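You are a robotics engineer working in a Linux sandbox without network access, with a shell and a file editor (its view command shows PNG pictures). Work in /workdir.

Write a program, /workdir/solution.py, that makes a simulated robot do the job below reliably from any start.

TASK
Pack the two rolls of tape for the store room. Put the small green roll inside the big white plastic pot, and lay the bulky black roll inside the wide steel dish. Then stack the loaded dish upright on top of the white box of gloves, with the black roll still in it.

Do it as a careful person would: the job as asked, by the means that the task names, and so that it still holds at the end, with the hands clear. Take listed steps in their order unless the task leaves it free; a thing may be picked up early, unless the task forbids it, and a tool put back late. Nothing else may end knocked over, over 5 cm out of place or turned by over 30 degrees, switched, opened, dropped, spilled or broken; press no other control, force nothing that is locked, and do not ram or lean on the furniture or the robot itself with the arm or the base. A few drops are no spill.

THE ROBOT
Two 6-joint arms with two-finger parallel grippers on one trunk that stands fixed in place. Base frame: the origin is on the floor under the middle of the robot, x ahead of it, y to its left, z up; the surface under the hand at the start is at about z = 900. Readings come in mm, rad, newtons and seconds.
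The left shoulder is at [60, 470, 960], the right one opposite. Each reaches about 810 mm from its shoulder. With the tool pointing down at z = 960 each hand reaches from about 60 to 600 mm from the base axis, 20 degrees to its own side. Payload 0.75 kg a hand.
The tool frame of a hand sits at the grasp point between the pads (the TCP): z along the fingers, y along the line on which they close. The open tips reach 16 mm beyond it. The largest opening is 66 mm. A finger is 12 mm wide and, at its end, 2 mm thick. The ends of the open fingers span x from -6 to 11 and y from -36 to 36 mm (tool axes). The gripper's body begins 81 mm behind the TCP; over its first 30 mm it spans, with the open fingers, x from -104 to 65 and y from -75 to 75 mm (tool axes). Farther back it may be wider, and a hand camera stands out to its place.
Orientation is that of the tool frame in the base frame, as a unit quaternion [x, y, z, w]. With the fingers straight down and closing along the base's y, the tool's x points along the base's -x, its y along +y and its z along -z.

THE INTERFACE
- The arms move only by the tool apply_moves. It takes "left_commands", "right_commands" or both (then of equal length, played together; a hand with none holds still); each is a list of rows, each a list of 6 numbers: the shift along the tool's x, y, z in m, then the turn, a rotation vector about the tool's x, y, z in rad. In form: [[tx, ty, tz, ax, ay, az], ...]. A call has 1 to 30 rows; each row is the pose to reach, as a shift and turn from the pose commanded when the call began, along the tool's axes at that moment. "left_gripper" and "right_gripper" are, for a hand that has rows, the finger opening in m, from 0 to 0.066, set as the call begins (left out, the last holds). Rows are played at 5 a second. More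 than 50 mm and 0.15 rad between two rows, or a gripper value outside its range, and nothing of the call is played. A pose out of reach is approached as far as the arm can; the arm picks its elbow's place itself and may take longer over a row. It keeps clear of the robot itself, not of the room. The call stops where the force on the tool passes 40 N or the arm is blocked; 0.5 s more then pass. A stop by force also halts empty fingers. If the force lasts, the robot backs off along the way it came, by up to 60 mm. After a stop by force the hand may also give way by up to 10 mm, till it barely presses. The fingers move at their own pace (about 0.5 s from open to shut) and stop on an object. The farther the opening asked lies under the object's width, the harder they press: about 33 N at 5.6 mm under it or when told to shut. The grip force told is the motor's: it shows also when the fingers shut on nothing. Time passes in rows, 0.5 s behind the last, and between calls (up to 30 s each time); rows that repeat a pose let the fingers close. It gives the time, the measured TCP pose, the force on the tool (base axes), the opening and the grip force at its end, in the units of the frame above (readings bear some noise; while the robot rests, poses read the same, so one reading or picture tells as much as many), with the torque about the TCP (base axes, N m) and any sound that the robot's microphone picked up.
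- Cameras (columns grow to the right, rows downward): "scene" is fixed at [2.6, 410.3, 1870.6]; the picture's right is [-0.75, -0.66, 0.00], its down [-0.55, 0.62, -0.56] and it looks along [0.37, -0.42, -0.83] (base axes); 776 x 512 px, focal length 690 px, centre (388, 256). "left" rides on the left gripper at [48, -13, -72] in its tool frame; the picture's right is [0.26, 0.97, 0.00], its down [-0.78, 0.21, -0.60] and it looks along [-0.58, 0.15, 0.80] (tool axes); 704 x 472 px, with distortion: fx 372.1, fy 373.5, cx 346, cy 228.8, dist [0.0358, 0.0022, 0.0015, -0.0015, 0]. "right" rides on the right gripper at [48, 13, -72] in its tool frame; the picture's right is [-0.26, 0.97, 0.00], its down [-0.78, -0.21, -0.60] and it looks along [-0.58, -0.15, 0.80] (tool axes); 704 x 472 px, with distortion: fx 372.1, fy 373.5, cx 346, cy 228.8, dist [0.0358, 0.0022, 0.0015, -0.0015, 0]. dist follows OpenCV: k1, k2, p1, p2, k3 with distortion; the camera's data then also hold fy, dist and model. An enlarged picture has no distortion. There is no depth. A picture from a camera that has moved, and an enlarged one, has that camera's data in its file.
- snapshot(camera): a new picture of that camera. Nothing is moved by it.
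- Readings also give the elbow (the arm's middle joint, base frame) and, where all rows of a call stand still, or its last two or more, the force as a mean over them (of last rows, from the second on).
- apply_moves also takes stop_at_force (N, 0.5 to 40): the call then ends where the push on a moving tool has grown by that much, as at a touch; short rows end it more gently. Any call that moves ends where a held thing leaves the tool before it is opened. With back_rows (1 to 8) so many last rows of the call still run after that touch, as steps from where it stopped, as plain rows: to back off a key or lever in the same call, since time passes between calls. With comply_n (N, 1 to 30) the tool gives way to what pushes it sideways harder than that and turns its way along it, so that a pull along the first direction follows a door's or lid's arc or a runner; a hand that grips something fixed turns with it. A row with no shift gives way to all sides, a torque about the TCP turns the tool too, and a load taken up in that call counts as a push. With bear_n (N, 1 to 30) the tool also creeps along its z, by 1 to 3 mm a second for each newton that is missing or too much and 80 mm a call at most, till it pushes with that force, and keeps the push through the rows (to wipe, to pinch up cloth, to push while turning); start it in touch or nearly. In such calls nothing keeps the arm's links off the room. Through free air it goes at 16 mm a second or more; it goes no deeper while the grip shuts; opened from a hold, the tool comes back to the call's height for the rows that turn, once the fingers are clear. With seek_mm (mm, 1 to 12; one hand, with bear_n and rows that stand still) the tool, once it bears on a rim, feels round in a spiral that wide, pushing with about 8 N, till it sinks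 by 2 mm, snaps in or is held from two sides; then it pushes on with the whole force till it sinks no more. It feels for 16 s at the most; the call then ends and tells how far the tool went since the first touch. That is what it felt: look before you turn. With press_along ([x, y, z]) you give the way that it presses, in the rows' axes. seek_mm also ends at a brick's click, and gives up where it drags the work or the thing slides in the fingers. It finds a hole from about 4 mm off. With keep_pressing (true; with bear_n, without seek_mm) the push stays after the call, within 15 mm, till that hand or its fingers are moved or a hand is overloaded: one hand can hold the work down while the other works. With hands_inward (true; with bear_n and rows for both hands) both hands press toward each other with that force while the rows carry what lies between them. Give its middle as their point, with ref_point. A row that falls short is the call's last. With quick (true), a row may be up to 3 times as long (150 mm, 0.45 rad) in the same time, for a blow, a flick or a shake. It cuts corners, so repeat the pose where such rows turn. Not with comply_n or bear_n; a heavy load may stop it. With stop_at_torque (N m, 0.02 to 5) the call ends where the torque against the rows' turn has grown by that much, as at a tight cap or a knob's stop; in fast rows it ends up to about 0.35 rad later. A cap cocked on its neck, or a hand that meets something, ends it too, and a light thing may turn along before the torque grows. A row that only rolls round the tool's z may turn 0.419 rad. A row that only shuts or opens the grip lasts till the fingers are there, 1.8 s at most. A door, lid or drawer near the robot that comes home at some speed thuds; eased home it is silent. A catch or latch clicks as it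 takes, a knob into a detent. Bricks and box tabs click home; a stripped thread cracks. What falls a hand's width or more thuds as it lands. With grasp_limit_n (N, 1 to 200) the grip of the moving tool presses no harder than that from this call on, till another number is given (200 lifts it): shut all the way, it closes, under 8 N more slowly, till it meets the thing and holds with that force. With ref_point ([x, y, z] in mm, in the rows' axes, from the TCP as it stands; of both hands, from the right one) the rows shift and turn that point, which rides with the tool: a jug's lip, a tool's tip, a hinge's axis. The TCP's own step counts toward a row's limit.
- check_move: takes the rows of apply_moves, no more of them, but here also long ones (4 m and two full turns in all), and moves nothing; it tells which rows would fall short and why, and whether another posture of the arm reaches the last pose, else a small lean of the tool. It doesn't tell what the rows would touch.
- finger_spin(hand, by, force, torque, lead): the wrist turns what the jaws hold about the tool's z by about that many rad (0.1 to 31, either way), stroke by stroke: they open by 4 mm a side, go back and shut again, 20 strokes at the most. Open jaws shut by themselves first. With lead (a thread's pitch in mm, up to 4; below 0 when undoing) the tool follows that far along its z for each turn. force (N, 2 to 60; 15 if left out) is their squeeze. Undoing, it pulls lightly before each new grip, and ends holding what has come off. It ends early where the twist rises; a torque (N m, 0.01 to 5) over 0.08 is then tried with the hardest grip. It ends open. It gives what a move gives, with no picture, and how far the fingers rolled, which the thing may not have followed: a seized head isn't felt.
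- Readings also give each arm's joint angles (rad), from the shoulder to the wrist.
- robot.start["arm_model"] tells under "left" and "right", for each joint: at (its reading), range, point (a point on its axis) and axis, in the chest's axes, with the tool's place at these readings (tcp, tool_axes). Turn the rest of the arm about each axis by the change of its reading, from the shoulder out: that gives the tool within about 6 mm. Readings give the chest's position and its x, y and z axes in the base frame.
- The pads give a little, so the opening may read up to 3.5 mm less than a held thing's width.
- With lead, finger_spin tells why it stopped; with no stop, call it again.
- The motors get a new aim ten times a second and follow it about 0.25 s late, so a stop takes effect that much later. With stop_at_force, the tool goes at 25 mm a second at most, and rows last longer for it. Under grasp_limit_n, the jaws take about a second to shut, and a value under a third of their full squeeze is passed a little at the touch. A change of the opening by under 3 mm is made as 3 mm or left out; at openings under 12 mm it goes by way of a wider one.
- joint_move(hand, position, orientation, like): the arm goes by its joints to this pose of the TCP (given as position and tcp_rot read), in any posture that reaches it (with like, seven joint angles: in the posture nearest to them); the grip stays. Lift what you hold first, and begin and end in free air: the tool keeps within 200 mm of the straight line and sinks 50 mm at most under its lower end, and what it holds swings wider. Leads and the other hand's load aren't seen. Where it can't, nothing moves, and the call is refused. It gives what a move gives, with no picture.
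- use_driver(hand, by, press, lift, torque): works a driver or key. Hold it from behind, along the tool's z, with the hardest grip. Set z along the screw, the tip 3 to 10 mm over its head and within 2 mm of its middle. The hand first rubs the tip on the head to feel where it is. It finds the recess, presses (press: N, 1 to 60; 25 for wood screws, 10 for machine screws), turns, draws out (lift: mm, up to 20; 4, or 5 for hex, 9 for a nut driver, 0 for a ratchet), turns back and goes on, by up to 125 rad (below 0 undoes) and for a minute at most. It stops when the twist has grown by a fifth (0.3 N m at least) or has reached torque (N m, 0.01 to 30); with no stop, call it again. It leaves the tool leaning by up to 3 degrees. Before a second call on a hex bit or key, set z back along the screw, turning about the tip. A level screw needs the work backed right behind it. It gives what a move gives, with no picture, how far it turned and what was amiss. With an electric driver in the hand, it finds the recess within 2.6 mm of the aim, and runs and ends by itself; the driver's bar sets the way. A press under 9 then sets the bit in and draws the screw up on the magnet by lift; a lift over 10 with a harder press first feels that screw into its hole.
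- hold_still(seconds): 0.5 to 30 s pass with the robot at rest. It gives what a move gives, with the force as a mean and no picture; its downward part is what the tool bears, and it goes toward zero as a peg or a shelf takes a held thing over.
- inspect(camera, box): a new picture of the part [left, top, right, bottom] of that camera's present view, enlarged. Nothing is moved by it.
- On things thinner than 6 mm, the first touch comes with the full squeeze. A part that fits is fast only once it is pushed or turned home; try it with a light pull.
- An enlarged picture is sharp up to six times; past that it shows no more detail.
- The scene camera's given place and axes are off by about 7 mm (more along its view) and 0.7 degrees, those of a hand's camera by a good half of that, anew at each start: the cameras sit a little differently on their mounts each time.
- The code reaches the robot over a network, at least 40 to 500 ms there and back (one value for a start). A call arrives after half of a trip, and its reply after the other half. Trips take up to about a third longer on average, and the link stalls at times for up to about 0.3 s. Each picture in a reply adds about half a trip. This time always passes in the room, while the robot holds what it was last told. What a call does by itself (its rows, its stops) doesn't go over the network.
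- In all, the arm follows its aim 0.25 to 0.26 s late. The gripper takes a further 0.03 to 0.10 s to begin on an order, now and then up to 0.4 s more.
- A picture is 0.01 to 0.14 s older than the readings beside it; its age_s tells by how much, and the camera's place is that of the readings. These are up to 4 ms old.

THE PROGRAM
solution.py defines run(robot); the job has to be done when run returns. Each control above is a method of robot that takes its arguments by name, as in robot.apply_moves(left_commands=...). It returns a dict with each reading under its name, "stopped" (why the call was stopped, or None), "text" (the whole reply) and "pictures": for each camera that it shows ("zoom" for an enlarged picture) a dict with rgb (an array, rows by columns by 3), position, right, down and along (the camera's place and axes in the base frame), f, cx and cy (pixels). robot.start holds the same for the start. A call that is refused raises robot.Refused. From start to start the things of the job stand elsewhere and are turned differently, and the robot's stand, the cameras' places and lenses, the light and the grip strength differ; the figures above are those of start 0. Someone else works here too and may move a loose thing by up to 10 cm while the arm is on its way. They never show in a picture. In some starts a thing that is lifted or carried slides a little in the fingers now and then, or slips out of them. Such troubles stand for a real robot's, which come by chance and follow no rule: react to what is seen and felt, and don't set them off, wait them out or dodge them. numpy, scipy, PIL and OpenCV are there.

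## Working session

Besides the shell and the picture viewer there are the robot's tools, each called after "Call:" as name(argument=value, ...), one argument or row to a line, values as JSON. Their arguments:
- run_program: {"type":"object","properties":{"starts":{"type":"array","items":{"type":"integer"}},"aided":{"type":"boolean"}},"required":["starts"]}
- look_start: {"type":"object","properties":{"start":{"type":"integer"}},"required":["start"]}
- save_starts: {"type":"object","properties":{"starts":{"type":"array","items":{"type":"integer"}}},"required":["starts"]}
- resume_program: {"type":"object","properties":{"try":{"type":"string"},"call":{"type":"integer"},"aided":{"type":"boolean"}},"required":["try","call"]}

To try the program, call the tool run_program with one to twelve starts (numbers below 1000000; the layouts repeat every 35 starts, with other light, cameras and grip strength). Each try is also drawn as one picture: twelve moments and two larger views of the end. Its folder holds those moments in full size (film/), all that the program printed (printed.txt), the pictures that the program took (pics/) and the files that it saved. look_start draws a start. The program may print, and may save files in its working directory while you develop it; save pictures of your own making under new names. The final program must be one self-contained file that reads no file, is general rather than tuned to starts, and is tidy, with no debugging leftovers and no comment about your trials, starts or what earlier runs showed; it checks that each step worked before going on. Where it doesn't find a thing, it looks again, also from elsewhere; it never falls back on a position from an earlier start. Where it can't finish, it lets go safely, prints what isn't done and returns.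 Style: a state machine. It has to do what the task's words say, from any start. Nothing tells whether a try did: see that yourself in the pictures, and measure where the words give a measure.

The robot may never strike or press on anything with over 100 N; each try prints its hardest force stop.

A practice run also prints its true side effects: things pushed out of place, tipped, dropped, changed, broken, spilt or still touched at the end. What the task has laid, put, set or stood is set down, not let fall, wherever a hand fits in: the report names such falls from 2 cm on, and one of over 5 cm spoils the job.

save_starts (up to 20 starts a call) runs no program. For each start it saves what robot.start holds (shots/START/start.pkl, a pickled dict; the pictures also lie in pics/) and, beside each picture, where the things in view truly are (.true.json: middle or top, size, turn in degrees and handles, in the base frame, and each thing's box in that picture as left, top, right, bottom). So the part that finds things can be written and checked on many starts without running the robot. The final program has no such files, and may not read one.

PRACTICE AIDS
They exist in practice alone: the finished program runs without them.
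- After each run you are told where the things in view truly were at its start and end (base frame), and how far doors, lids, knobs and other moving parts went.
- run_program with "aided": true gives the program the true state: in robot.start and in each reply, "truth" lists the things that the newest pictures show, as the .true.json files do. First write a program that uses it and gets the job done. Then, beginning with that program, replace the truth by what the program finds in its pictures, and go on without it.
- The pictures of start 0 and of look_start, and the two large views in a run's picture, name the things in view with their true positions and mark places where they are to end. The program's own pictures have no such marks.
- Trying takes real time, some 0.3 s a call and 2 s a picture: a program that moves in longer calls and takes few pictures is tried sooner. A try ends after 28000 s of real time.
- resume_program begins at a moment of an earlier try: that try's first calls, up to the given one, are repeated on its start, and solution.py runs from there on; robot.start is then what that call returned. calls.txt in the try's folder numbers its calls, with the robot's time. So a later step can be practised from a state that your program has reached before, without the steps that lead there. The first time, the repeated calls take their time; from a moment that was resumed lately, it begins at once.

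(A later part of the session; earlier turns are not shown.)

Call:
run_program(
  starts=[4220,4221,4222,4223,4224,4225,4228,4231,4232,4233,4234,7008],
)

```text
start 4220: the program ran to its end; ended at 382 s after 179 calls; force stops 0; side effects: none; picture: runs/036_start4220/film.png
truly, at the start (base frame, mm): insulating tape middle [539.0, 259.0, 909.0], turned 163.0 degrees; waste water pot middle [278.0, 146.0, 965.0], turned -10.0 degrees; duct tape middle [374.0, -293.0, 924.0], turned -77.0 degrees; parts dish top [302.0, -57.0, 914.0], turned 174.0 degrees; steel parts dish middle [302.0, -57.0, 921.0], turned 174.0 degrees; box of nitrile gloves middle [515.0, 50.0, 933.0], turned 93.0 degrees; absolute filter middle [545.0, -410.0, 950.0], turned -86.0 degrees; coarse filter middle [565.0, -505.0, 950.0], turned -99.0 degrees; weighing dish middle [530.0, 565.0, 912.0], turned -90.0 degrees; beaker middle [550.0, 350.0, 947.0], turned -90.0 degrees; salt pot middle [570.0, 460.0, 930.0], turned -90.0 degrees; clogged filter middle [570.0, -320.0, 950.0], turned -77.0 degrees; spare jar middle [430.0, 800.0, 939.0], turned -90.0 degrees; memory card middle [530.0, -230.0, 902.0], turned -78.0 degrees; stirring spoon middle [590.0, 710.0, 907.0], turned -83.0 degrees
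truly, at the end (base frame, mm): insulating tape middle [266.0, 158.0, 913.0], turned 146.0 degrees; waste water pot middle [275.0, 146.0, 965.0], turned -9.0 degrees; duct tape middle [524.0, 43.0, 1004.0], turned -53.0 degrees; parts dish top [523.0, 45.0, 980.0], turned 165.0 degrees; steel parts dish middle [523.0, 45.0, 987.0], turned 165.0 degrees; box of nitrile gloves middle [516.0, 48.0, 933.0], turned 93.0 degrees; absolute filter middle [545.0, -410.0, 950.0], turned -86.0 degrees; coarse filter middle [565.0, -505.0, 950.0], turned -99.0 degrees; weighing dish middle [530.0, 565.0, 912.0], turned -90.0 degrees; beaker middle [550.0, 350.0, 947.0], turned -90.0 degrees; salt pot middle [570.0, 460.0, 930.0], turned -90.0 degrees; clogged filter middle [570.0, -320.0, 950.0], turned -77.0 degrees; memory card middle [530.0, -230.0, 902.0], turned -78.0 degrees; stirring spoon middle [590.0, 710.0, 907.0], turned -83.0 degrees
truly, parts that move: generator switch turns from -12 (shut) to 12 (open) degrees: -12 at the start, -12 to -12 on the way, -12 at the end; generator head turns from 0 (shut) to 100 (open) degrees: -0 at the start, -0 to -0 on the way, -0 at the end; cleaner spray trigger turns from 0 (shut) to 20 (open) degrees: -0 at the start, -0 to -0 on the way, -0 at the end; top drawer slides from 0 (shut) to 475 (open) mm: 0 at the start, 0 to 0 on the way, 0 at the end; fan speed dial turns from -120 (shut) to 120 (open) degrees: -120 at the start, -120 to -120 on the way, -120 at the end; second drawer slides from 0 (shut) to 475 (open) mm: 0 at the start, 0 to 0 on the way, 0 at the end
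While putting the green roll inside the pot: the green roll is no longer under the hand.
All done.

start 4221: the program ran to its end; ended at 264 s after 147 calls; force stops 0; side effects: none; picture: runs/036_start4221/film.png
truly, at the start (base frame, mm): insulating tape middle [483.0, 333.0, 909.0], turned 10.0 degrees; waste water pot middle [522.0, 218.0, 965.0], turned -175.0 degrees; duct tape middle [320.0, -296.0, 924.0], turned -105.0 degrees; parts dish top [391.0, -94.0, 914.0], turned 167.0 degrees; steel parts dish middle [391.0, -94.0, 921.0], turned 167.0 degrees; box of nitrile gloves middle [590.0, 20.0, 933.0], turned -90.0 degrees; absolute filter middle [595.0, -410.0, 950.0], turned -86.0 degrees; coarse filter middle [615.0, -505.0, 950.0], turned -99.0 degrees; weighing dish middle [580.0, 565.0, 912.0], turned -90.0 degrees; beaker middle [600.0, 350.0, 947.0], turned -90.0 degrees; salt pot middle [620.0, 460.0, 930.0], turned -90.0 degrees; clogged filter middle [620.0, -320.0, 950.0], turned -77.0 degrees; spare jar middle [480.0, 800.0, 939.0], turned -90.0 degrees; memory card middle [580.0, -230.0, 902.0], turned -78.0 degrees
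truly, at the end (base frame, mm): insulating tape middle [541.0, 224.0, 913.0], turned 69.0 degrees; waste water pot middle [522.0, 218.0, 965.0], turned -175.0 degrees; duct tape middle [580.0, 34.0, 1004.0], turned -81.0 degrees; parts dish top [578.0, 33.0, 980.0], turned -178.0 degrees; steel parts dish middle [578.0, 33.0, 987.0], turned -178.0 degrees; box of nitrile gloves middle [589.0, 20.0, 933.0], turned -90.0 degrees; weighing dish middle [580.0, 565.0, 912.0], turned -90.0 degrees; absolute filter middle [595.0, -410.0, 950.0], turned -86.0 degrees; beaker middle [600.0, 350.0, 947.0], turned -90.0 degrees; salt pot middle [620.0, 460.0, 930.0], turned -90.0 degrees; coarse filter middle [615.0, -505.0, 950.0], turned -99.0 degrees; clogged filter middle [620.0, -320.0, 950.0], turned -77.0 degrees
truly, parts that move: generator switch turns from -12 (shut) to 12 (open) degrees: -12 at the start, -12 to -12 on the way, -12 at the end; generator head turns from 0 (shut) to 100 (open) degrees: -0 at the start, -0 to -0 on the way, -0 at the end; lab balance tare button slides from 0 (shut) to 2 (open) mm: -0 at the start, -0 to -0 on the way, -0 at the end; top drawer slides from 0 (shut) to 475 (open) mm: 0 at the start, 0 to 0 on the way, 0 at the end; fan speed dial turns from -120 (shut) to 120 (open) degrees: -120 at the start, -120 to -120 on the way, -120 at the end; second drawer slides from 0 (shut) to 475 (open) mm: 0 at the start, 0 to 0 on the way, 0 at the end; fan switch turns from -12 (shut) to 12 (open) degrees: -12 at the start, -12 to -12 on the way, -12 at the end
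All done.

start 4222: the program ran to its end; ended at 251 s after 153 calls; force stops 0; side effects: none; picture: runs/036_start4222/film.png
truly, at the start (base frame, mm): insulating tape middle [549.0, 310.0, 909.0], turned -9.0 degrees; waste water pot middle [417.0, 169.0, 965.0], turned 167.0 degrees; duct tape middle [438.0, -355.0, 924.0], turned 17.0 degrees; parts dish top [406.0, -19.0, 914.0], turned 111.0 degrees; steel parts dish middle [406.0, -19.0, 921.0], turned 111.0 degrees; box of nitrile gloves middle [590.0, 70.0, 933.0], turned -90.0 degrees; beaker middle [600.0, 400.0, 947.0], turned -90.0 degrees; absolute filter middle [595.0, -360.0, 950.0], turned -86.0 degrees; coarse filter middle [615.0, -455.0, 950.0], turned -99.0 degrees; salt pot middle [620.0, 510.0, 930.0], turned -90.0 degrees; weighing dish middle [580.0, 615.0, 912.0], turned -90.0 degrees; clogged filter middle [620.0, -270.0, 950.0], turned -77.0 degrees
truly, at the end (base frame, mm): insulating tape middle [417.0, 182.0, 913.0], turned -14.0 degrees; waste water pot middle [417.0, 169.0, 965.0], turned 167.0 degrees; duct tape middle [578.0, 91.0, 1004.0], turned 18.0 degrees; parts dish top [578.0, 94.0, 980.0], turned 82.0 degrees; steel parts dish middle [578.0, 94.0, 987.0], turned 82.0 degrees; box of nitrile gloves middle [592.0, 69.0, 933.0], turned -90.0 degrees; beaker middle [600.0, 400.0, 947.0], turned -90.0 degrees; coarse filter middle [615.0, -455.0, 950.0], turned -99.0 degrees; absolute filter middle [595.0, -360.0, 950.0], turned -86.0 degrees; salt pot middle [620.0, 510.0, 930.0], turned -90.0 degrees; weighing dish middle [580.0, 615.0, 912.0], turned -90.0 degrees; clogged filter middle [620.0, -270.0, 950.0], turned -77.0 degrees
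truly, parts that move: generator switch turns from -12 (shut) to 12 (open) degrees: -12 at the start, -12 to -12 on the way, -12 at the end; cleaner spray trigger turns from 0 (shut) to 20 (open) degrees: -0 at the start, -0 to -0 on the way, -0 at the end; generator head turns from 0 (shut) to 100 (open) degrees: -0 at the start, -0 to -0 on the way, -0 at the end; top drawer slides from 0 (shut) to 475 (open) mm: 0 at the start, 0 to 0 on the way, 0 at the end; fan speed dial turns from -120 (shut) to 120 (open) degrees: -120 at the start, -120 to -120 on the way, -120 at the end; second drawer slides from 0 (shut) to 475 (open) mm: 0 at the start, 0 to 0 on the way, 0 at the end; fan switch turns from -12 (shut) to 12 (open) degrees: -12 at the start, -12 to -12 on the way, -12 at the end
All done.

start 4223: the program ran to its end; ended at 554 s after 237 calls; force stops 0; side effects: none; picture: runs/036_start4223/film.png
truly, at the start (base frame, mm): insulating tape middle [549.0, 147.0, 909.0], turned 35.0 degrees; waste water pot middle [353.0, 157.0, 965.0], turned -55.0 degrees; duct tape middle [332.0, -366.0, 924.0], turned 169.0 degrees; parts dish top [362.0, -165.0, 914.0], turned 42.0 degrees; steel parts dish middle [362.0, -165.0, 921.0], turned 42.0 degrees; box of nitrile gloves middle [540.0, -30.0, 933.0], turned -90.0 degrees; absolute filter middle [545.0, -460.0, 950.0], turned -86.0 degrees; weighing dish middle [530.0, 515.0, 912.0], turned -90.0 degrees; coarse filter middle [565.0, -555.0, 950.0], turned -99.0 degrees; clogged filter middle [570.0, -370.0, 950.0], turned -77.0 degrees; salt pot middle [570.0, 410.0, 930.0], turned -90.0 degrees; beaker middle [550.0, 300.0, 947.0], turned -90.0 degrees; spare jar middle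 [430.0, 750.0, 939.0], turned -90.0 degrees; memory card middle [530.0, -280.0, 902.0], turned -78.0 degrees; stirring spoon middle [590.0, 660.0, 907.0], turned -83.0 degrees
truly, at the end (base frame, mm): insulating tape middle [362.0, 167.0, 913.0], turned 1.0 degrees; waste water pot middle [349.0, 153.0, 965.0], turned -58.0 degrees; duct tape middle [545.0, -38.0, 1004.0], turned -163.0 degrees; parts dish top [542.0, -37.0, 980.0], turned 36.0 degrees; steel parts dish middle [542.0, -37.0, 987.0], turned 36.0 degrees; box of nitrile gloves middle [542.0, -28.0, 933.0], turned -90.0 degrees; absolute filter middle [545.0, -460.0, 950.0], turned -86.0 degrees; weighing dish middle [530.0, 515.0, 912.0], turned -90.0 degrees; coarse filter middle [565.0, -555.0, 950.0], turned -99.0 degrees; salt pot middle [570.0, 410.0, 930.0], turned -90.0 degrees; clogged filter middle [570.0, -370.0, 950.0], turned -77.0 degrees; beaker middle [550.0, 300.0, 947.0], turned -90.0 degrees; memory card middle [530.0, -280.0, 902.0], turned -78.0 degrees
truly, parts that move: generator switch turns from -12 (shut) to 12 (open) degrees: -12 at the start, -12 to -12 on the way, -12 at the end; generator head turns from 0 (shut) to 100 (open) degrees: -0 at the start, -0 to -0 on the way, -0 at the end; top drawer slides from 0 (shut) to 475 (open) mm: 0 at the start, 0 to 0 on the way, 0 at the end; fan speed dial turns from -120 (shut) to 120 (open) degrees: -120 at the start, -120 to -120 on the way, -120 at the end; second drawer slides from 0 (shut) to 475 (open) mm: 0 at the start, 0 to 0 on the way, 0 at the end; fan switch turns from -12 (shut) to 12 (open) degrees: -12 at the start, -12 to -12 on the way, -12 at the end
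While stacking the loaded dish on the box of gloves: the dish has not come to rest at the height expected.
While stacking the loaded dish on the box of gloves: there is no free way for the dish.
While stacking the loaded dish on the box of gloves: there is no free way for the dish.
While stacking the loaded dish on the box of gloves: there is no free way for the dish.
While stacking the loaded dish on the box of gloves: there is no free way for the dish.
While stacking the loaded dish on the box of gloves: there is no free way for the dish.
While stacking the loaded dish on the box of gloves: there is no free way for the dish.
While stacking the loaded dish on the box of gloves: there is no free way for the dish.
While stacking the loaded dish on the box of gloves: there is no free way for the dish.
While stacking the loaded dish on the box of gloves: there is no free way for the dish.
While stacking the loaded dish on the box of gloves: there is no free way for the dish.
Not done: stacking the loaded dish on the box of gloves.

start 4224: the program ran to its end; ended at 383 s after 205 calls; force stops 0; side effects: none; picture: runs/036_start4224/film.png
truly, at the start (base frame, mm): insulating tape middle [564.0, 261.0, 909.0], turned 6.0 degrees; waste water pot middle [396.0, 244.0, 965.0], turned -143.0 degrees; duct tape middle [321.0, -255.0, 924.0], turned -8.0 degrees; parts dish top [411.0, -82.0, 914.0], turned 106.0 degrees; steel parts dish middle [411.0, -82.0, 921.0], turned 106.0 degrees; box of nitrile gloves middle [590.0, 20.0, 933.0], turned -90.0 degrees; absolute filter middle [595.0, -410.0, 950.0], turned -86.0 degrees; coarse filter middle [615.0, -505.0, 950.0], turned -99.0 degrees; weighing dish middle [580.0, 565.0, 912.0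], turned -90.0 degrees; beaker middle [600.0, 350.0, 947.0], turned -90.0 degrees; salt pot middle [620.0, 460.0, 930.0], turned -90.0 degrees; clogged filter middle [620.0, -320.0, 950.0], turned -77.0 degrees; spare jar middle [480.0, 800.0, 939.0], turned -90.0 degrees; memory card middle [580.0, -230.0, 902.0], turned -78.0 degrees
truly, at the end (base frame, mm): waste water pot middle [396.0, 244.0, 965.0], turned -143.0 degrees; duct tape middle [588.0, 39.0, 1004.0], turned 28.0 degrees; steel parts dish middle [584.0, 39.0, 987.0], turned 125.0 degrees; box of nitrile gloves middle [590.0, 20.0, 933.0], turned -90.0 degrees; weighing dish middle [580.0, 565.0, 912.0], turned -90.0 degrees; beaker middle [600.0, 350.0, 947.0], turned -90.0 degrees; salt pot middle [620.0, 460.0, 930.0], turned -90.0 degrees; spare jar middle [480.0, 800.0, 939.0], turned -90.0 degrees
truly, parts that move: cleaner spray trigger turns from 0 (shut) to 20 (open) degrees: -0 at the start, -0 to -0 on the way, -0 at the end; generator switch turns from -12 (shut) to 12 (open) degrees: -12 at the start, -12 to -12 on the way, -12 at the end; generator head turns from 0 (shut) to 100 (open) degrees: -0 at the start, -0 to -0 on the way, -0 at the end; lab balance tare button slides from 0 (shut) to 2 (open) mm: -0 at the start, -0 to -0 on the way, -0 at the end; top drawer slides from 0 (shut) to 475 (open) mm: 0 at the start, 0 to 0 on the way, 0 at the end; fan speed dial turns from -120 (shut) to 120 (open) degrees: -120 at the start, -120 to -120 on the way, -120 at the end; second drawer slides from 0 (shut) to 475 (open) mm: 0 at the start, 0 to 0 on the way, 0 at the end; fan switch turns from -12 (shut) to 12 (open) degrees: -12 at the start, -12 to -12 on the way, -12 at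 the end
While stacking the loaded dish on the box of gloves: the left arm was stopped: stopped in row 5 (left hand): the held thing left the tool; the commanded pose is now the measured one.
All done.

start 4225: the program ran to its end; ended at 338 s after 169 calls; force stops 0; side effects: none; picture: runs/036_start4225/film.png
truly, at the start (base frame, mm): insulating tape middle [642.0, 291.0, 909.0], turned -143.0 degrees; waste water pot middle [417.0, 314.0, 965.0], turned 105.0 degrees; duct tape middle [418.0, -268.0, 924.0], turned -52.0 degrees; parts dish top [372.0, 46.0, 914.0], turned 105.0 degrees; steel parts dish middle [372.0, 46.0, 921.0], turned 105.0 degrees; box of nitrile gloves middle [581.0, 112.0, 933.0], turned -96.0 degrees; beaker middle [600.0, 450.0, 947.0], turned -90.0 degrees; coarse filter middle [615.0, -405.0, 950.0], turned -99.0 degrees; absolute filter middle [595.0, -310.0, 950.0], turned -86.0 degrees; salt pot middle [620.0, 560.0, 930.0], turned -90.0 degrees; weighing dish middle [580.0, 665.0, 912.0], turned -90.0 degrees
truly, at the end (base frame, mm): waste water pot middle [411.0, 315.0, 965.0], turned 107.0 degrees; duct tape middle [585.0, 116.0, 1004.0], turned 4.0 degrees; parts dish top [584.0, 115.0, 980.0], turned 125.0 degrees; steel parts dish middle [584.0, 115.0, 987.0], turned 125.0 degrees; box of nitrile gloves middle [581.0, 112.0, 933.0], turned -96.0 degrees; coarse filter middle [615.0, -405.0, 950.0], turned -99.0 degrees; absolute filter middle [595.0, -310.0, 950.0], turned -86.0 degrees
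truly, parts that move: generator switch turns from -12 (shut) to 12 (open) degrees: -12 at the start, -12 to -12 on the way, -12 at the end; generator head turns from 0 (shut) to 100 (open) degrees: -0 at the start, -0 to -0 on the way, -0 at the end; cleaner spray trigger turns from 0 (shut) to 20 (open) degrees: -0 at the start, -0 to -0 on the way, -0 at the end; top drawer slides from 0 (shut) to 475 (open) mm: 0 at the start, 0 to 0 on the way, 0 at the end; fan speed dial turns from -120 (shut) to 120 (open) degrees: -120 at the start, -120 to -120 on the way, -120 at the end; fan switch turns from -12 (shut) to 12 (open) degrees: -12 at the start, -12 to -12 on the way, -12 at the end; second drawer slides from 0 (shut) to 475 (open) mm: 0 at the start, 0 to 0 on the way, 0 at the end
All done.

start 4228: the program ran to its end; ended at 266 s after 162 calls; force stops 0; side effects: none; picture: runs/036_start4228/film.png
truly, at the start (base frame, mm): insulating tape middle [597.0, 234.0, 909.0], turned 52.0 degrees; waste water pot middle [345.0, 147.0, 965.0], turned 38.0 degrees; duct tape middle [426.0, -303.0, 924.0], turned 52.0 degrees; parts dish top [399.0, -70.0, 914.0], turned 59.0 degrees; steel parts dish middle [399.0, -70.0, 921.0], turned 59.0 degrees; box of nitrile gloves middle [590.0, 20.0, 933.0], turned -90.0 degrees; absolute filter middle [595.0, -410.0, 950.0], turned -86.0 degrees; coarse filter middle [615.0, -505.0, 950.0], turned -99.0 degrees; weighing dish middle [580.0, 565.0, 912.0], turned -90.0 degrees; beaker middle [600.0, 350.0, 947.0], turned -90.0 degrees; salt pot middle [620.0, 460.0, 930.0], turned -90.0 degrees; clogged filter middle [620.0, -320.0, 950.0], turned -77.0 degrees; spare jar middle [480.0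, 800.0, 939.0], turned -90.0 degrees; memory card middle [580.0, -230.0, 902.0], turned -78.0 degrees
truly, at the end (base frame, mm): insulating tape middle [349.0, 159.0, 913.0], turned 28.0 degrees; waste water pot middle [345.0, 147.0, 965.0], turned 38.0 degrees; duct tape middle [583.0, 37.0, 1004.0], turned 85.0 degrees; steel parts dish middle [580.0, 36.0, 987.0], turned 63.0 degrees; box of nitrile gloves middle [590.0, 20.0, 933.0], turned -90.0 degrees; weighing dish middle [580.0, 565.0, 912.0], turned -90.0 degrees; beaker middle [600.0, 350.0, 947.0], turned -90.0 degrees; salt pot middle [620.0, 460.0, 930.0], turned -90.0 degrees; spare jar middle [480.0, 800.0, 939.0], turned -90.0 degrees; coarse filter middle [615.0, -505.0, 950.0], turned -99.0 degrees
truly, parts that move: cleaner spray trigger turns from 0 (shut) to 20 (open) degrees: -0 at the start, -0 to -0 on the way, -0 at the end; generator switch turns from -12 (shut) to 12 (open) degrees: -12 at the start, -12 to -12 on the way, -12 at the end; generator head turns from 0 (shut) to 100 (open) degrees: -0 at the start, -0 to -0 on the way, -0 at the end; top drawer slides from 0 (shut) to 475 (open) mm: 0 at the start, 0 to 0 on the way, 0 at the end; fan speed dial turns from -120 (shut) to 120 (open) degrees: -120 at the start, -120 to -120 on the way, -120 at the end; second drawer slides from 0 (shut) to 475 (open) mm: 0 at the start, 0 to 0 on the way, 0 at the end; fan switch turns from -12 (shut) to 12 (open) degrees: -12 at the start, -12 to -12 on the way, -12 at the end
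All done.

start 4231: the program ran to its end; ended at 295 s after 157 calls; force stops 0; side effects: none; picture: runs/036_start4231/film.png
truly, at the start (base frame, mm): insulating tape middle [440.0, 314.0, 909.0], turned -29.0 degrees; waste water pot middle [276.0, 240.0, 965.0], turned -22.0 degrees; duct tape middle [369.0, -311.0, 924.0], turned 42.0 degrees; parts dish top [344.0, 28.0, 914.0], turned -104.0 degrees; steel parts dish middle [344.0, 28.0, 921.0], turned -104.0 degrees; box of nitrile gloves middle [568.0, 130.0, 933.0], turned -79.0 degrees; coarse filter middle [565.0, -455.0, 950.0], turned -99.0 degrees; absolute filter middle [545.0, -360.0, 950.0], turned -86.0 degrees; clogged filter middle [570.0, -270.0, 950.0], turned -77.0 degrees; beaker middle [550.0, 400.0, 947.0], turned -90.0 degrees
truly, at the end (base frame, mm): insulating tape middle [270.0, 222.0, 913.0], turned -71.0 degrees; waste water pot middle [276.0, 240.0, 965.0], turned -22.0 degrees; duct tape middle [562.0, 124.0, 1004.0], turned 82.0 degrees; parts dish top [562.0, 126.0, 980.0], turned -99.0 degrees; steel parts dish middle [562.0, 126.0, 987.0], turned -99.0 degrees; box of nitrile gloves middle [568.0, 130.0, 933.0], turned -79.0 degrees; beaker middle [550.0, 400.0, 947.0], turned -90.0 degrees; coarse filter middle [565.0, -455.0, 950.0], turned -99.0 degrees; absolute filter middle [545.0, -360.0, 950.0], turned -86.0 degrees; salt pot middle [570.0, 510.0, 930.0], turned -90.0 degrees; weighing dish middle [530.0, 615.0, 912.0], turned -90.0 degrees; clogged filter middle [570.0, -270.0, 950.0], turned -77.0 degrees
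truly, parts that move: generator switch turns from -12 (shut) to 12 (open) degrees: -12 at the start, -12 to -12 on the way, -12 at the end; generator head turns from 0 (shut) to 100 (open) degrees: -0 at the start, -0 to -0 on the way, -0 at the end; top drawer slides from 0 (shut) to 475 (open) mm: 0 at the start, 0 to 0 on the way, 0 at the end; fan speed dial turns from -120 (shut) to 120 (open) degrees: -120 at the start, -120 to -120 on the way, -120 at the end; fan switch turns from -12 (shut) to 12 (open) degrees: -12 at the start, -12 to -12 on the way, -12 at the end; second drawer slides from 0 (shut) to 475 (open) mm: 0 at the start, 0 to 0 on the way, 0 at the end
While putting the green roll inside the pot: the green roll is no longer under the hand.
All done.

start 4232: the program ran to its end; ended at 311 s after 181 calls; force stops 0; side effects: none; picture: runs/036_start4232/film.png
truly, at the start (base frame, mm): insulating tape middle [515.0, 291.0, 909.0], turned 73.0 degrees; waste water pot middle [445.0, 140.0, 965.0], turned -71.0 degrees; duct tape middle [415.0, -318.0, 924.0], turned -78.0 degrees; parts dish top [426.0, -112.0, 914.0], turned -100.0 degrees; steel parts dish middle [426.0, -112.0, 921.0], turned -100.0 degrees; box of nitrile gloves middle [640.0, -30.0, 933.0], turned -90.0 degrees; absolute filter middle [645.0, -460.0, 950.0], turned -86.0 degrees; weighing dish middle [630.0, 515.0, 912.0], turned -90.0 degrees; coarse filter middle [665.0, -555.0, 950.0], turned -99.0 degrees; spare jar middle [530.0, 750.0, 939.0], turned -90.0 degrees; clogged filter middle [670.0, -370.0, 950.0], turned -77.0 degrees; salt pot middle [670.0, 410.0, 930.0], turned -90.0 degrees; beaker middle [650.0, 300.0, 947.0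], turned -90.0 degrees
truly, at the end (base frame, mm): insulating tape middle [448.0, 124.0, 913.0], turned 61.0 degrees; waste water pot middle [445.0, 140.0, 965.0], turned -71.0 degrees; duct tape middle [639.0, -42.0, 1004.0], turned -82.0 degrees; steel parts dish middle [636.0, -39.0, 987.0], turned -125.0 degrees; box of nitrile gloves middle [639.0, -30.0, 933.0], turned -90.0 degrees; absolute filter middle [645.0, -460.0, 950.0], turned -86.0 degrees; coarse filter middle [665.0, -555.0, 950.0], turned -99.0 degrees; clogged filter middle [670.0, -370.0, 950.0], turned -77.0 degrees
truly, parts that move: generator switch turns from -12 (shut) to 12 (open) degrees: -12 at the start, -12 to -12 on the way, -12 at the end; lab balance tare button slides from 0 (shut) to 2 (open) mm: -0 at the start, -0 to -0 on the way, -0 at the end; top drawer slides from 0 (shut) to 475 (open) mm: 0 at the start, 0 to 0 on the way, 0 at the end; fan switch turns from -12 (shut) to 12 (open) degrees: -12 at the start, -12 to -12 on the way, -12 at the end; fan speed dial turns from -120 (shut) to 120 (open) degrees: -120 at the start, -120 to -120 on the way, -120 at the end; second drawer slides from 0 (shut) to 475 (open) mm: 0 at the start, 0 to 0 on the way, 0 at the end; generator head turns from 0 (shut) to 100 (open) degrees: -0 at the start, -0 to -0 on the way, -0 at the end
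While putting the green roll inside the pot: the green roll is no longer under the hand.
All done.

start 4233: the program ran to its end; ended at 418 s after 201 calls; force stops 0; side effects: none; picture: runs/036_start4233/film.png
truly, at the start (base frame, mm): insulating tape middle [480.0, 319.0, 909.0], turned 99.0 degrees; waste water pot middle [428.0, 196.0, 965.0], turned -13.0 degrees; duct tape middle [392.0, -236.0, 924.0], turned -159.0 degrees; parts dish top [395.0, 20.0, 914.0], turned -2.0 degrees; steel parts dish middle [395.0, 20.0, 921.0], turned -2.0 degrees; box of nitrile gloves middle [590.0, 70.0, 933.0], turned -90.0 degrees; beaker middle [600.0, 400.0, 947.0], turned -90.0 degrees; absolute filter middle [595.0, -360.0, 950.0], turned -86.0 degrees; coarse filter middle [615.0, -455.0, 950.0], turned -99.0 degrees; salt pot middle [620.0, 510.0, 930.0], turned -90.0 degrees; weighing dish middle [580.0, 615.0, 912.0], turned -90.0 degrees; clogged filter middle [620.0, -270.0, 950.0], turned -77.0 degrees
truly, at the end (base frame, mm): waste water pot middle [428.0, 196.0, 965.0], turned -13.0 degrees; duct tape middle [597.0, 89.0, 1004.0], turned -136.0 degrees; parts dish top [595.0, 86.0, 980.0], turned 11.0 degrees; steel parts dish middle [595.0, 86.0, 987.0], turned 11.0 degrees; box of nitrile gloves middle [589.0, 70.0, 933.0], turned -90.0 degrees; coarse filter middle [615.0, -455.0, 950.0], turned -99.0 degrees; absolute filter middle [595.0, -360.0, 950.0], turned -86.0 degrees; clogged filter middle [620.0, -270.0, 950.0], turned -77.0 degrees
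truly, parts that move: generator switch turns from -12 (shut) to 12 (open) degrees: -12 at the start, -12 to -12 on the way, -12 at the end; generator head turns from 0 (shut) to 100 (open) degrees: -0 at the start, -0 to -0 on the way, -0 at the end; cleaner spray trigger turns from 0 (shut) to 20 (open) degrees: -0 at the start, -0 to -0 on the way, -0 at the end; lab balance tare button slides from 0 (shut) to 2 (open) mm: -0 at the start, -0 to -0 on the way, -0 at the end; lab balance side door slides from 0 (shut) to 108 (open) mm: 0 at the start, 0 to 0 on the way, 0 at the end; top drawer slides from 0 (shut) to 475 (open) mm: 0 at the start, 0 to 0 on the way, 0 at the end; fan switch turns from -12 (shut) to 12 (open) degrees: -12 at the start, -12 to -12 on the way, -12 at the end; fan speed dial turns from -120 (shut) to 120 (open) degrees: -120 at the start, -120 to -120 on the way, -120 at the end
While putting the green roll inside the pot: the green roll is no longer under the hand.
All done.

start 4234: the program ran to its end; ended at 424 s after 197 calls; force stops 0; side effects: none; picture: runs/036_start4234/film.png
truly, at the start (base frame, mm): insulating tape middle [439.0, 377.0, 909.0], turned -119.0 degrees; waste water pot middle [390.0, 186.0, 965.0], turned 95.0 degrees; duct tape middle [331.0, -153.0, 924.0], turned 72.0 degrees; parts dish top [390.0, 20.0, 914.0], turned -90.0 degrees; steel parts dish middle [390.0, 20.0, 921.0], turned -90.0 degrees; box of nitrile gloves middle [540.0, 120.0, 933.0], turned -90.0 degrees; coarse filter middle [565.0, -405.0, 950.0], turned -99.0 degrees; absolute filter middle [545.0, -310.0, 950.0], turned -86.0 degrees; clogged filter middle [570.0, -220.0, 950.0], turned -77.0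 degrees
truly, at the end (base frame, mm): waste water pot middle [390.0, 186.0, 965.0], turned 95.0 degrees; duct tape middle [530.0, 114.0, 1004.0], turned 40.0 degrees; parts dish top [533.0, 118.0, 980.0], turned -138.0 degrees; steel parts dish middle [533.0, 118.0, 987.0], turned -138.0 degrees; box of nitrile gloves middle [539.0, 120.0, 933.0], turned -90.0 degrees; beaker middle [550.0, 450.0, 947.0], turned -90.0 degrees; salt pot middle [570.0, 560.0, 930.0], turned -90.0 degrees; weighing dish middle [530.0, 665.0, 912.0], turned -90.0 degrees; flask of salt water middle [690.0, 440.0, 972.0], turned -90.0 degrees
truly, parts that move: cleaner spray trigger turns from 0 (shut) to 20 (open) degrees: -0 at the start, -0 to -0 on the way, -0 at the end; generator head turns from 0 (shut) to 100 (open) degrees: -0 at the start, -0 to -0 on the way, -0 at the end; generator switch turns from -12 (shut) to 12 (open) degrees: -12 at the start, -12 to -12 on the way, -12 at the end; top drawer slides from 0 (shut) to 475 (open) mm: 0 at the start, 0 to 0 on the way, 0 at the end; fan speed dial turns from -120 (shut) to 120 (open) degrees: -120 at the start, -120 to -120 on the way, -120 at the end; fan switch turns from -12 (shut) to 12 (open) degrees: -12 at the start, -12 to -12 on the way, -12 at the end; second drawer slides from 0 (shut) to 475 (open) mm: 0 at the start, 0 to 0 on the way, 0 at the end
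All done.

start 7008: the program ran to its end; ended at 386 s after 221 calls; force stops 0; side effects: none; picture: runs/036_start7008/film.png
truly, at the start (base frame, mm): insulating tape middle [613.0, 255.0, 909.0], turned 115.0 degrees; waste water pot middle [391.0, 271.0, 965.0], turned 44.0 degrees; duct tape middle [377.0, -301.0, 924.0], turned -14.0 degrees; parts dish top [416.0, 56.0, 914.0], turned 176.0 degrees; steel parts dish middle [416.0, 56.0, 921.0], turned 176.0 degrees; box of nitrile gloves middle [640.0, 70.0, 933.0], turned -90.0 degrees; absolute filter middle [645.0, -360.0, 950.0], turned -86.0 degrees; beaker middle [650.0, 400.0, 947.0], turned -90.0 degrees; coarse filter middle [665.0, -455.0, 950.0], turned -99.0 degrees; weighing dish middle [630.0, 615.0, 912.0], turned -90.0 degrees; salt pot middle [670.0, 510.0, 930.0], turned -90.0 degrees
truly, at the end (base frame, mm): insulating tape middle [394.0, 280.0, 913.0], turned 107.0 degrees; waste water pot middle [385.0, 271.0, 965.0], turned 45.0 degrees; duct tape middle [629.0, 82.0, 1004.0], turned 36.0 degrees; steel parts dish middle [631.0, 85.0, 987.0], turned 163.0 degrees; box of nitrile gloves middle [638.0, 71.0, 933.0], turned -90.0 degrees; absolute filter middle [645.0, -360.0, 950.0], turned -86.0 degrees; coarse filter middle [665.0, -455.0, 950.0], turned -99.0 degrees
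truly, parts that move: generator switch turns from -12 (shut) to 12 (open) degrees: -12 at the start, -12 to -12 on the way, -12 at the end; generator head turns from 0 (shut) to 100 (open) degrees: -0 at the start, -0 to -0 on the way, -0 at the end; cleaner spray trigger turns from 0 (shut) to 20 (open) degrees: -0 at the start, -0 to -0 on the way, -0 at the end; top drawer slides from 0 (shut) to 475 (open) mm: 0 at the start, 0 to 0 on the way, 0 at the end; fan switch turns from -12 (shut) to 12 (open) degrees: -12 at the start, -12 to -12 on the way, -12 at the end; fan speed dial turns from -120 (shut) to 120 (open) degrees: -120 at the start, -120 to -120 on the way, -120 at the end; second drawer slides from 0 (shut) to 475 (open) mm: 0 at the start, 0 to 0 on the way, 0 at the end
While laying the black roll inside the dish: the black roll is no longer under the hand.
While laying the black roll inside the dish: the right arm was stopped: stopped in row 8 (right hand): the held thing left the tool; the commanded pose is now the measured one.
All done.
```

```bash
cd /workdir && grep -n "" runs/036_start4223/trace.txt | tail -150 | cut -c1-220
```

```text
109:   plan 0 Stance(azimuth=315, side=1, pitch=0)
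110:   [108] hand black roll [ 330.1 -367.2  900.6] tilt0.4 q0.95 o0.95 s0.96 near [ 329.8 -368.3  900.5] 
111:   [109] search box of gloves none
112:   [110] zoom pot [348.  137.1 900. ] tilt0.0 q0.31 o0.31 s1.00
113:   [110] search pot none
114:   plan 0 Stance(azimuth=315, side=1, pitch=0)
115:   [113] hand black roll [ 333.6 -362.8  901. ] tilt1.0 q0.93 o0.93 s0.69 near [ 329.3 -368.6  901.1] 
116:   [116] last black roll [ 332.6 -363.9  900.8] tilt0.1 q0.98 o0.98 s0.77 d [-0.1  0.3  0.2]
117:   feel False 968:-0.3/5 959:1.3/8 940:-2.1/7 933:0.8/7 xy [0.9 1. ]
118:   gap 19.4 grip 33 [ 364.8 -400.9  931.6]
119:   hold gap 19.4 [ 358.4 -402.4  956.8]  
120:[123] t264 CARRY black roll right Stance(azimuth=315, side=1, pitch=0)
121:   [124] held [ 327.5 -368.1  924.1] tilt2.0 q0.52 o0.87 s0.18 turn 2.9 d [ 1.4 -1.6 -1.4]  
122:   [125] search box of gloves none
123:   [126] zoom pot [348.  137.1 900. ] tilt0.0 q0.33 o0.33 s1.00
124:   [126] search pot none
125:   glance [-37.5  65.   30. ]
126:   hold gap 18.9 [ 373.6 -127.4 1046.1]  
127:[128] t278 AIM black roll right 
128:   [129] held [ 330.1 -112.6 1012.2] tilt2.8 q0.54 o0.90 s0.19 turn 2.0 d [ 1.2 -1.3 -1.4]  
129:   [130] confirm dish [ 359.2 -177.3  902.5] tilt0.5 q0.90 o0.90 s0.28 aim [ 360.7 -177.1  899.1] 28 
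130:   hold gap 19.1 [ 406.1 -189.3  999.6]  
131:   tip 0.0 0.0
132:[132] t283 SET_DOWN black roll right Stance(azimuth=345, side=1, pitch=0)
133:   feel True 995:2.7/3 985:8.1/5 976:6.8/3 970:1.7/5 964:-0.1/3 959:-0.3/6 955:0.9/7 952:2.7/8 952:2.2/9 xy [-0.9  1.6]
134:   hold gap 19.1 [ 405.  -191.1  954.3]  
135:   gap 28.2 grip 0 [ 406.  -195.5  950.6]
136:[143] t299 CHECK black roll right 
137:   [146] hand black roll [ 360.3 -185.1  913.9] tilt1.9 q0.99 o0.99 s1.00 near [ 360.7 -177.1  913.1] 
138:   [146] confirm dish [ 358.5 -182.4  899.4] tilt1.8 q1.00 o1.00 s0.59 aim [ 360.1 -185.5  899.9] 8 
139:[146] t303 SURVEY black roll right 
140:   [149] zoom black roll [ 359.5 -183.   912.9] tilt0.0 q0.31 o0.41 s1.00
141:   [149] search black roll none
142:   [149] search box of gloves none
143:   [150] zoom pot [348.  137.1 900. ] tilt0.0 q0.33 o0.33 s1.00
144:   [150] search pot none
145:   glass [[547.7 284.1  37.  995. ]] None
146:[150] t307 SEARCH black roll right 
147:   [152] hand black roll [ 360.7 -181.5  914.1] tilt0.8 q0.83 o0.83 s0.43 near [ 366. -176.  900.] 
148:   [152] hand black roll [ 780.3 -287.2  884.5] tilt1.6 q0.23 o0.32 s1.00 near [ 751. -286.  900.] 
149:   [152] hand black roll [ 360.8 -181.4  913.8] tilt0.7 q0.83 o0.83 s0.43 near [ 352. -211.  900.] 
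150:   [154] hand black roll [ 362.4 -183.4  915.7] tilt1.0 q1.00 o1.00 s1.00 near [ 359.6 -177.9  915.5] 
151:[154] t330 SURVEY black roll right 
152:   [157] zoom black roll [ 359.5 -183.   912.9] tilt0.0 q0.30 o0.41 s1.00
153:   [157] search black roll none
154:   [157] search box of gloves none
155:   [158] zoom pot [348.  137.1 900. ] tilt0.0 q0.34 o0.34 s1.00
156:   [158] search pot none
157:   glass [[547.7 284.   37.  995. ]] None
158:[158] t333 PREVIEW black roll right 
159:   [160] hand black roll [ 363.8 -178.4  915. ] tilt0.5 q1.00 o1.00 s1.00 near [ 363.3 -179.6  915.9] 
160:   [160] confirm dish [ 362.6 -174.8  900.9] tilt0.6 q0.83 o0.83 s0.49 aim [ 363.8 -178.5  901. ] 8 
161:   shift [  6.5 -15.8   0. ]
162:[161] t348 CHECK black roll right 
163:   [163] hand black roll [ 363.4 -176.7  915.7] tilt0.1 q1.00 o1.00 s1.00 near [ 363.8 -176.7  915.5] 
164:   [163] confirm dish [ 362.2 -172.9  901.7] tilt0.2 q0.85 o0.85 s0.54 aim [ 363.4 -176.7  901.7] 8 
165:[163] t350 SURVEY black roll right 
166:   [166] zoom black roll [ 361.2 -175.7  915.7] tilt0.0 q0.23 o0.33 s1.00
167:   [167] zoom black roll [ 360.6 -178.6  915.7] tilt0.0 q0.27 o0.37 s1.00
168:   [167] search black roll none
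169:   [167] search box of gloves none
170:   [168] zoom pot [349.9 141.2 900. ] tilt0.0 q0.32 o0.32 s1.00
171:   [168] search pot none
172:   glass [[549.6 288.2  37.  995. ]] None
173:[168] t353 SEARCH dish right 
174:   [170] hand box of gloves [323.2 110.6 887.8] tilt3.0 q0.08 o0.22 s0.11 near [366. 104. 900.] 
175:   [170] hand box of gloves [193.5  64.9 908.5] tilt3.0 q0.06 o0.34 s0.13 near [208.  42. 900.] 
176:   [170] hand box of gloves [393.3  72.3 885.3] tilt2.9 q0.04 o0.12 s0.07 near [420.  92. 900.] 
177:   [172] hand box of gloves [545.4 -55.  896. ] tilt1.5 q0.85 o0.85 s0.53 near [536. -48. 900.] 
178:   [172] hand box of gloves [441.8 -32.  902.2] tilt4.9 q0.40 o0.50 s0.55 near [444. -36. 900.] 
179:   [172] hand box of gloves [531.9 -47.5 914.9] tilt4.6 q0.79 o0.79 s0.51 near [554. -30. 900.] 
180:   [174] hand box of gloves [538.6 -43.7 899.6] tilt1.7 q0.73 o0.73 s0.83 near [537.8 -51.6 885.9] 
181:[174] t420 SURVEY dish left 
182:   [177] zoom black roll [ 360.6 -178.6  915.7] tilt0.0 q0.25 o0.35 s1.00
183:   [178] zoom black roll [ 360.7 -178.6  915.7] tilt0.0 q0.26 o0.36 s1.00
184:   [178] search black roll none
185:   [178] search box of gloves none
186:   [179] zoom pot [349.9 141.3 900. ] tilt0.0 q0.33 o0.33 s1.00
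187:   [179] search pot none
188:   glass [[549.6 288.2  37.  995. ]] None
189:[179] t429 PREVIEW dish right 
190:   [181] hand box of gloves [545.5 -42.8 891.3] tilt0.8 q0.95 o0.95 s0.74 near [533.1 -42.8 895.8] 
191:   [182] search box of gloves none
192:   shift [  6.5 -15.8   0. ]
193:[182] t444 PICK dish right 
194:   plan 8 Stance(azimuth=195, side=-1, pitch=24)
195:   [184] hand black roll [ 360.1 -180.8  914.7] tilt1.3 q1.00 o1.00 s1.00 near [ 363.8 -177.   915.7] 
196:   [184] confirm dish [ 358.8 -177.6  900.7] tilt1.3 q0.88 o0.88 s0.54 aim [ 359.8 -181.   900.7] 8 
197:   [185] search box of gloves none
198:   [186] zoom pot [349.9 141.2 900. ] tilt0.0 q0.40 o0.40 s1.00
199:   [186] search pot none
200:   plan 10 Stance(azimuth=195, side=-1, pitch=24)
201:   [189] hand black roll [ 366.1 -175.1  913.1] tilt0.9 q1.00 o1.00 s0.64 near [ 363.4 -178.5  914.6] 
202:   [189] confirm dish [ 365.3 -171.2  899.3] tilt1.0 q0.88 o0.88 s0.31 aim [ 364.9 -171.5  899.1] 4 
203:   [195] last black roll [ 367.  -175.3  914. ] tilt0.2 q1.00 o1.00 s0.59 d [0.1 0.7 0.3]
204:   feel False 959:8.2/5 950:0.4/6 939:-0.8/5 932:0.4/6 xy [-0.  -0.8]
205:   gap 4.4 grip 33 [ 299.8 -195.6  931.2]
206:   hold gap 4.6 [ 295.9 -196.9  953.4]  
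207:[201] t483 CARRY dish right Stance(azimuth=195, side=-1, pitch=24)
208:   [202] search box of gloves none
209:   [203] zoom pot [349.8 141.3 900. ] tilt0.0 q0.31 o0.31 s1.00
210:   [204] zoom pot [ 292.6 -612.9  900. ] tilt0.0 q0.17 o0.18 s0.72
211:   [204] search pot none
212:   glance [  0. -25.  30.]
213:   hold gap 4.6 [ 476.3  -88.1 1060.2]  
214:[207] t497 AIM dish right 
215:   [208] confirm box of gloves [545.2 -35.7 889.6] tilt0.2 q0.39 o0.60 s0.13 aim [542.8 -43.7 889.7] 28 
216:   hold gap 4.6 [ 478.1  -68.7 1034.9]  
217:[213] t504 SET_DOWN dish right Stance(azimuth=195, side=-1, pitch=24)
218:   feel True 1021:4.9/-5 1014:2.0/-11 1008:3.1/-8 1003:4.0/-4 999:7.6/8 999:7.5/8 xy [0.8 0.3]
219:   hold gap 3.7 [ 476.9  -66.  1006. ]  
220:   [220] confirm black roll [549.4 -47.1 979.9] tilt1.0 q1.00 o1.00 s0.30 aim [543.5 -46.1 969.7] 16 
221:While stacking the loaded dish on the box of gloves: the dish has not come to rest at the height expected.
222:[221] t513 RECOVER dish right 
223:[222] t515 PUT_BACK dish right 
224:While stacking the loaded dish on the box of gloves: there is no free way for the dish.
225:[222] t515 RECOVER dish right 
226:[223] t518 PUT_BACK dish right 
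227:While stacking the loaded dish on the box of gloves: there is no free way for the dish.
228:[223] t518 RECOVER dish right 
229:[224] t521 PUT_BACK dish right 
230:While stacking the loaded dish on the box of gloves: there is no free way for the dish.
231:[224] t521 RECOVER dish right 
232:[225] t524 PUT_BACK dish right 
233:While stacking the loaded dish on the box of gloves: there is no free way for the dish.
234:[225] t524 RECOVER dish right 
235:[226] t527 PUT_BACK dish right 
236:While stacking the loaded dish on the box of gloves: there is no free way for the dish.
237:[226] t527 RECOVER dish right 
238:[227] t530 PUT_BACK dish right 
239:While stacking the loaded dish on the box of gloves: there is no free way for the dish.
240:[227] t530 RECOVER dish right 
241:[228] t532 PUT_BACK dish right 
242:While stacking the loaded dish on the box of gloves: there is no free way for the dish.
243:[228] t532 RECOVER dish right 
244:[229] t535 PUT_BACK dish right 
245:While stacking the loaded dish on the box of gloves: there is no free way for the dish.
246:[229] t535 RECOVER dish right 
247:[230] t538 PUT_BACK dish right 
248:While stacking the loaded dish on the box of gloves: there is no free way for the dish.
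249:[230] t538 RECOVER dish right 
250:[231] t541 PUT_BACK dish right 
251:While stacking the loaded dish on the box of gloves: there is no free way for the dish.
252:[231] t541 ABANDON dish right 
253:   feel True 1001:4.4/9 1001:4.1/8 xy [0.5 0.8]
254:   gap 14.7 grip 0 [ 476.9  -66.8 1004.5]
255:[235] t548 FINISH dish right 
256:Not done: stacking the loaded dish on the box of gloves.
257:  left: min elbow 65 maxF 24 F*sin p90 12.3 max 13.5
258:  right: min elbow 60 maxF 29 F*sin p90 13.3 max 16.0
```

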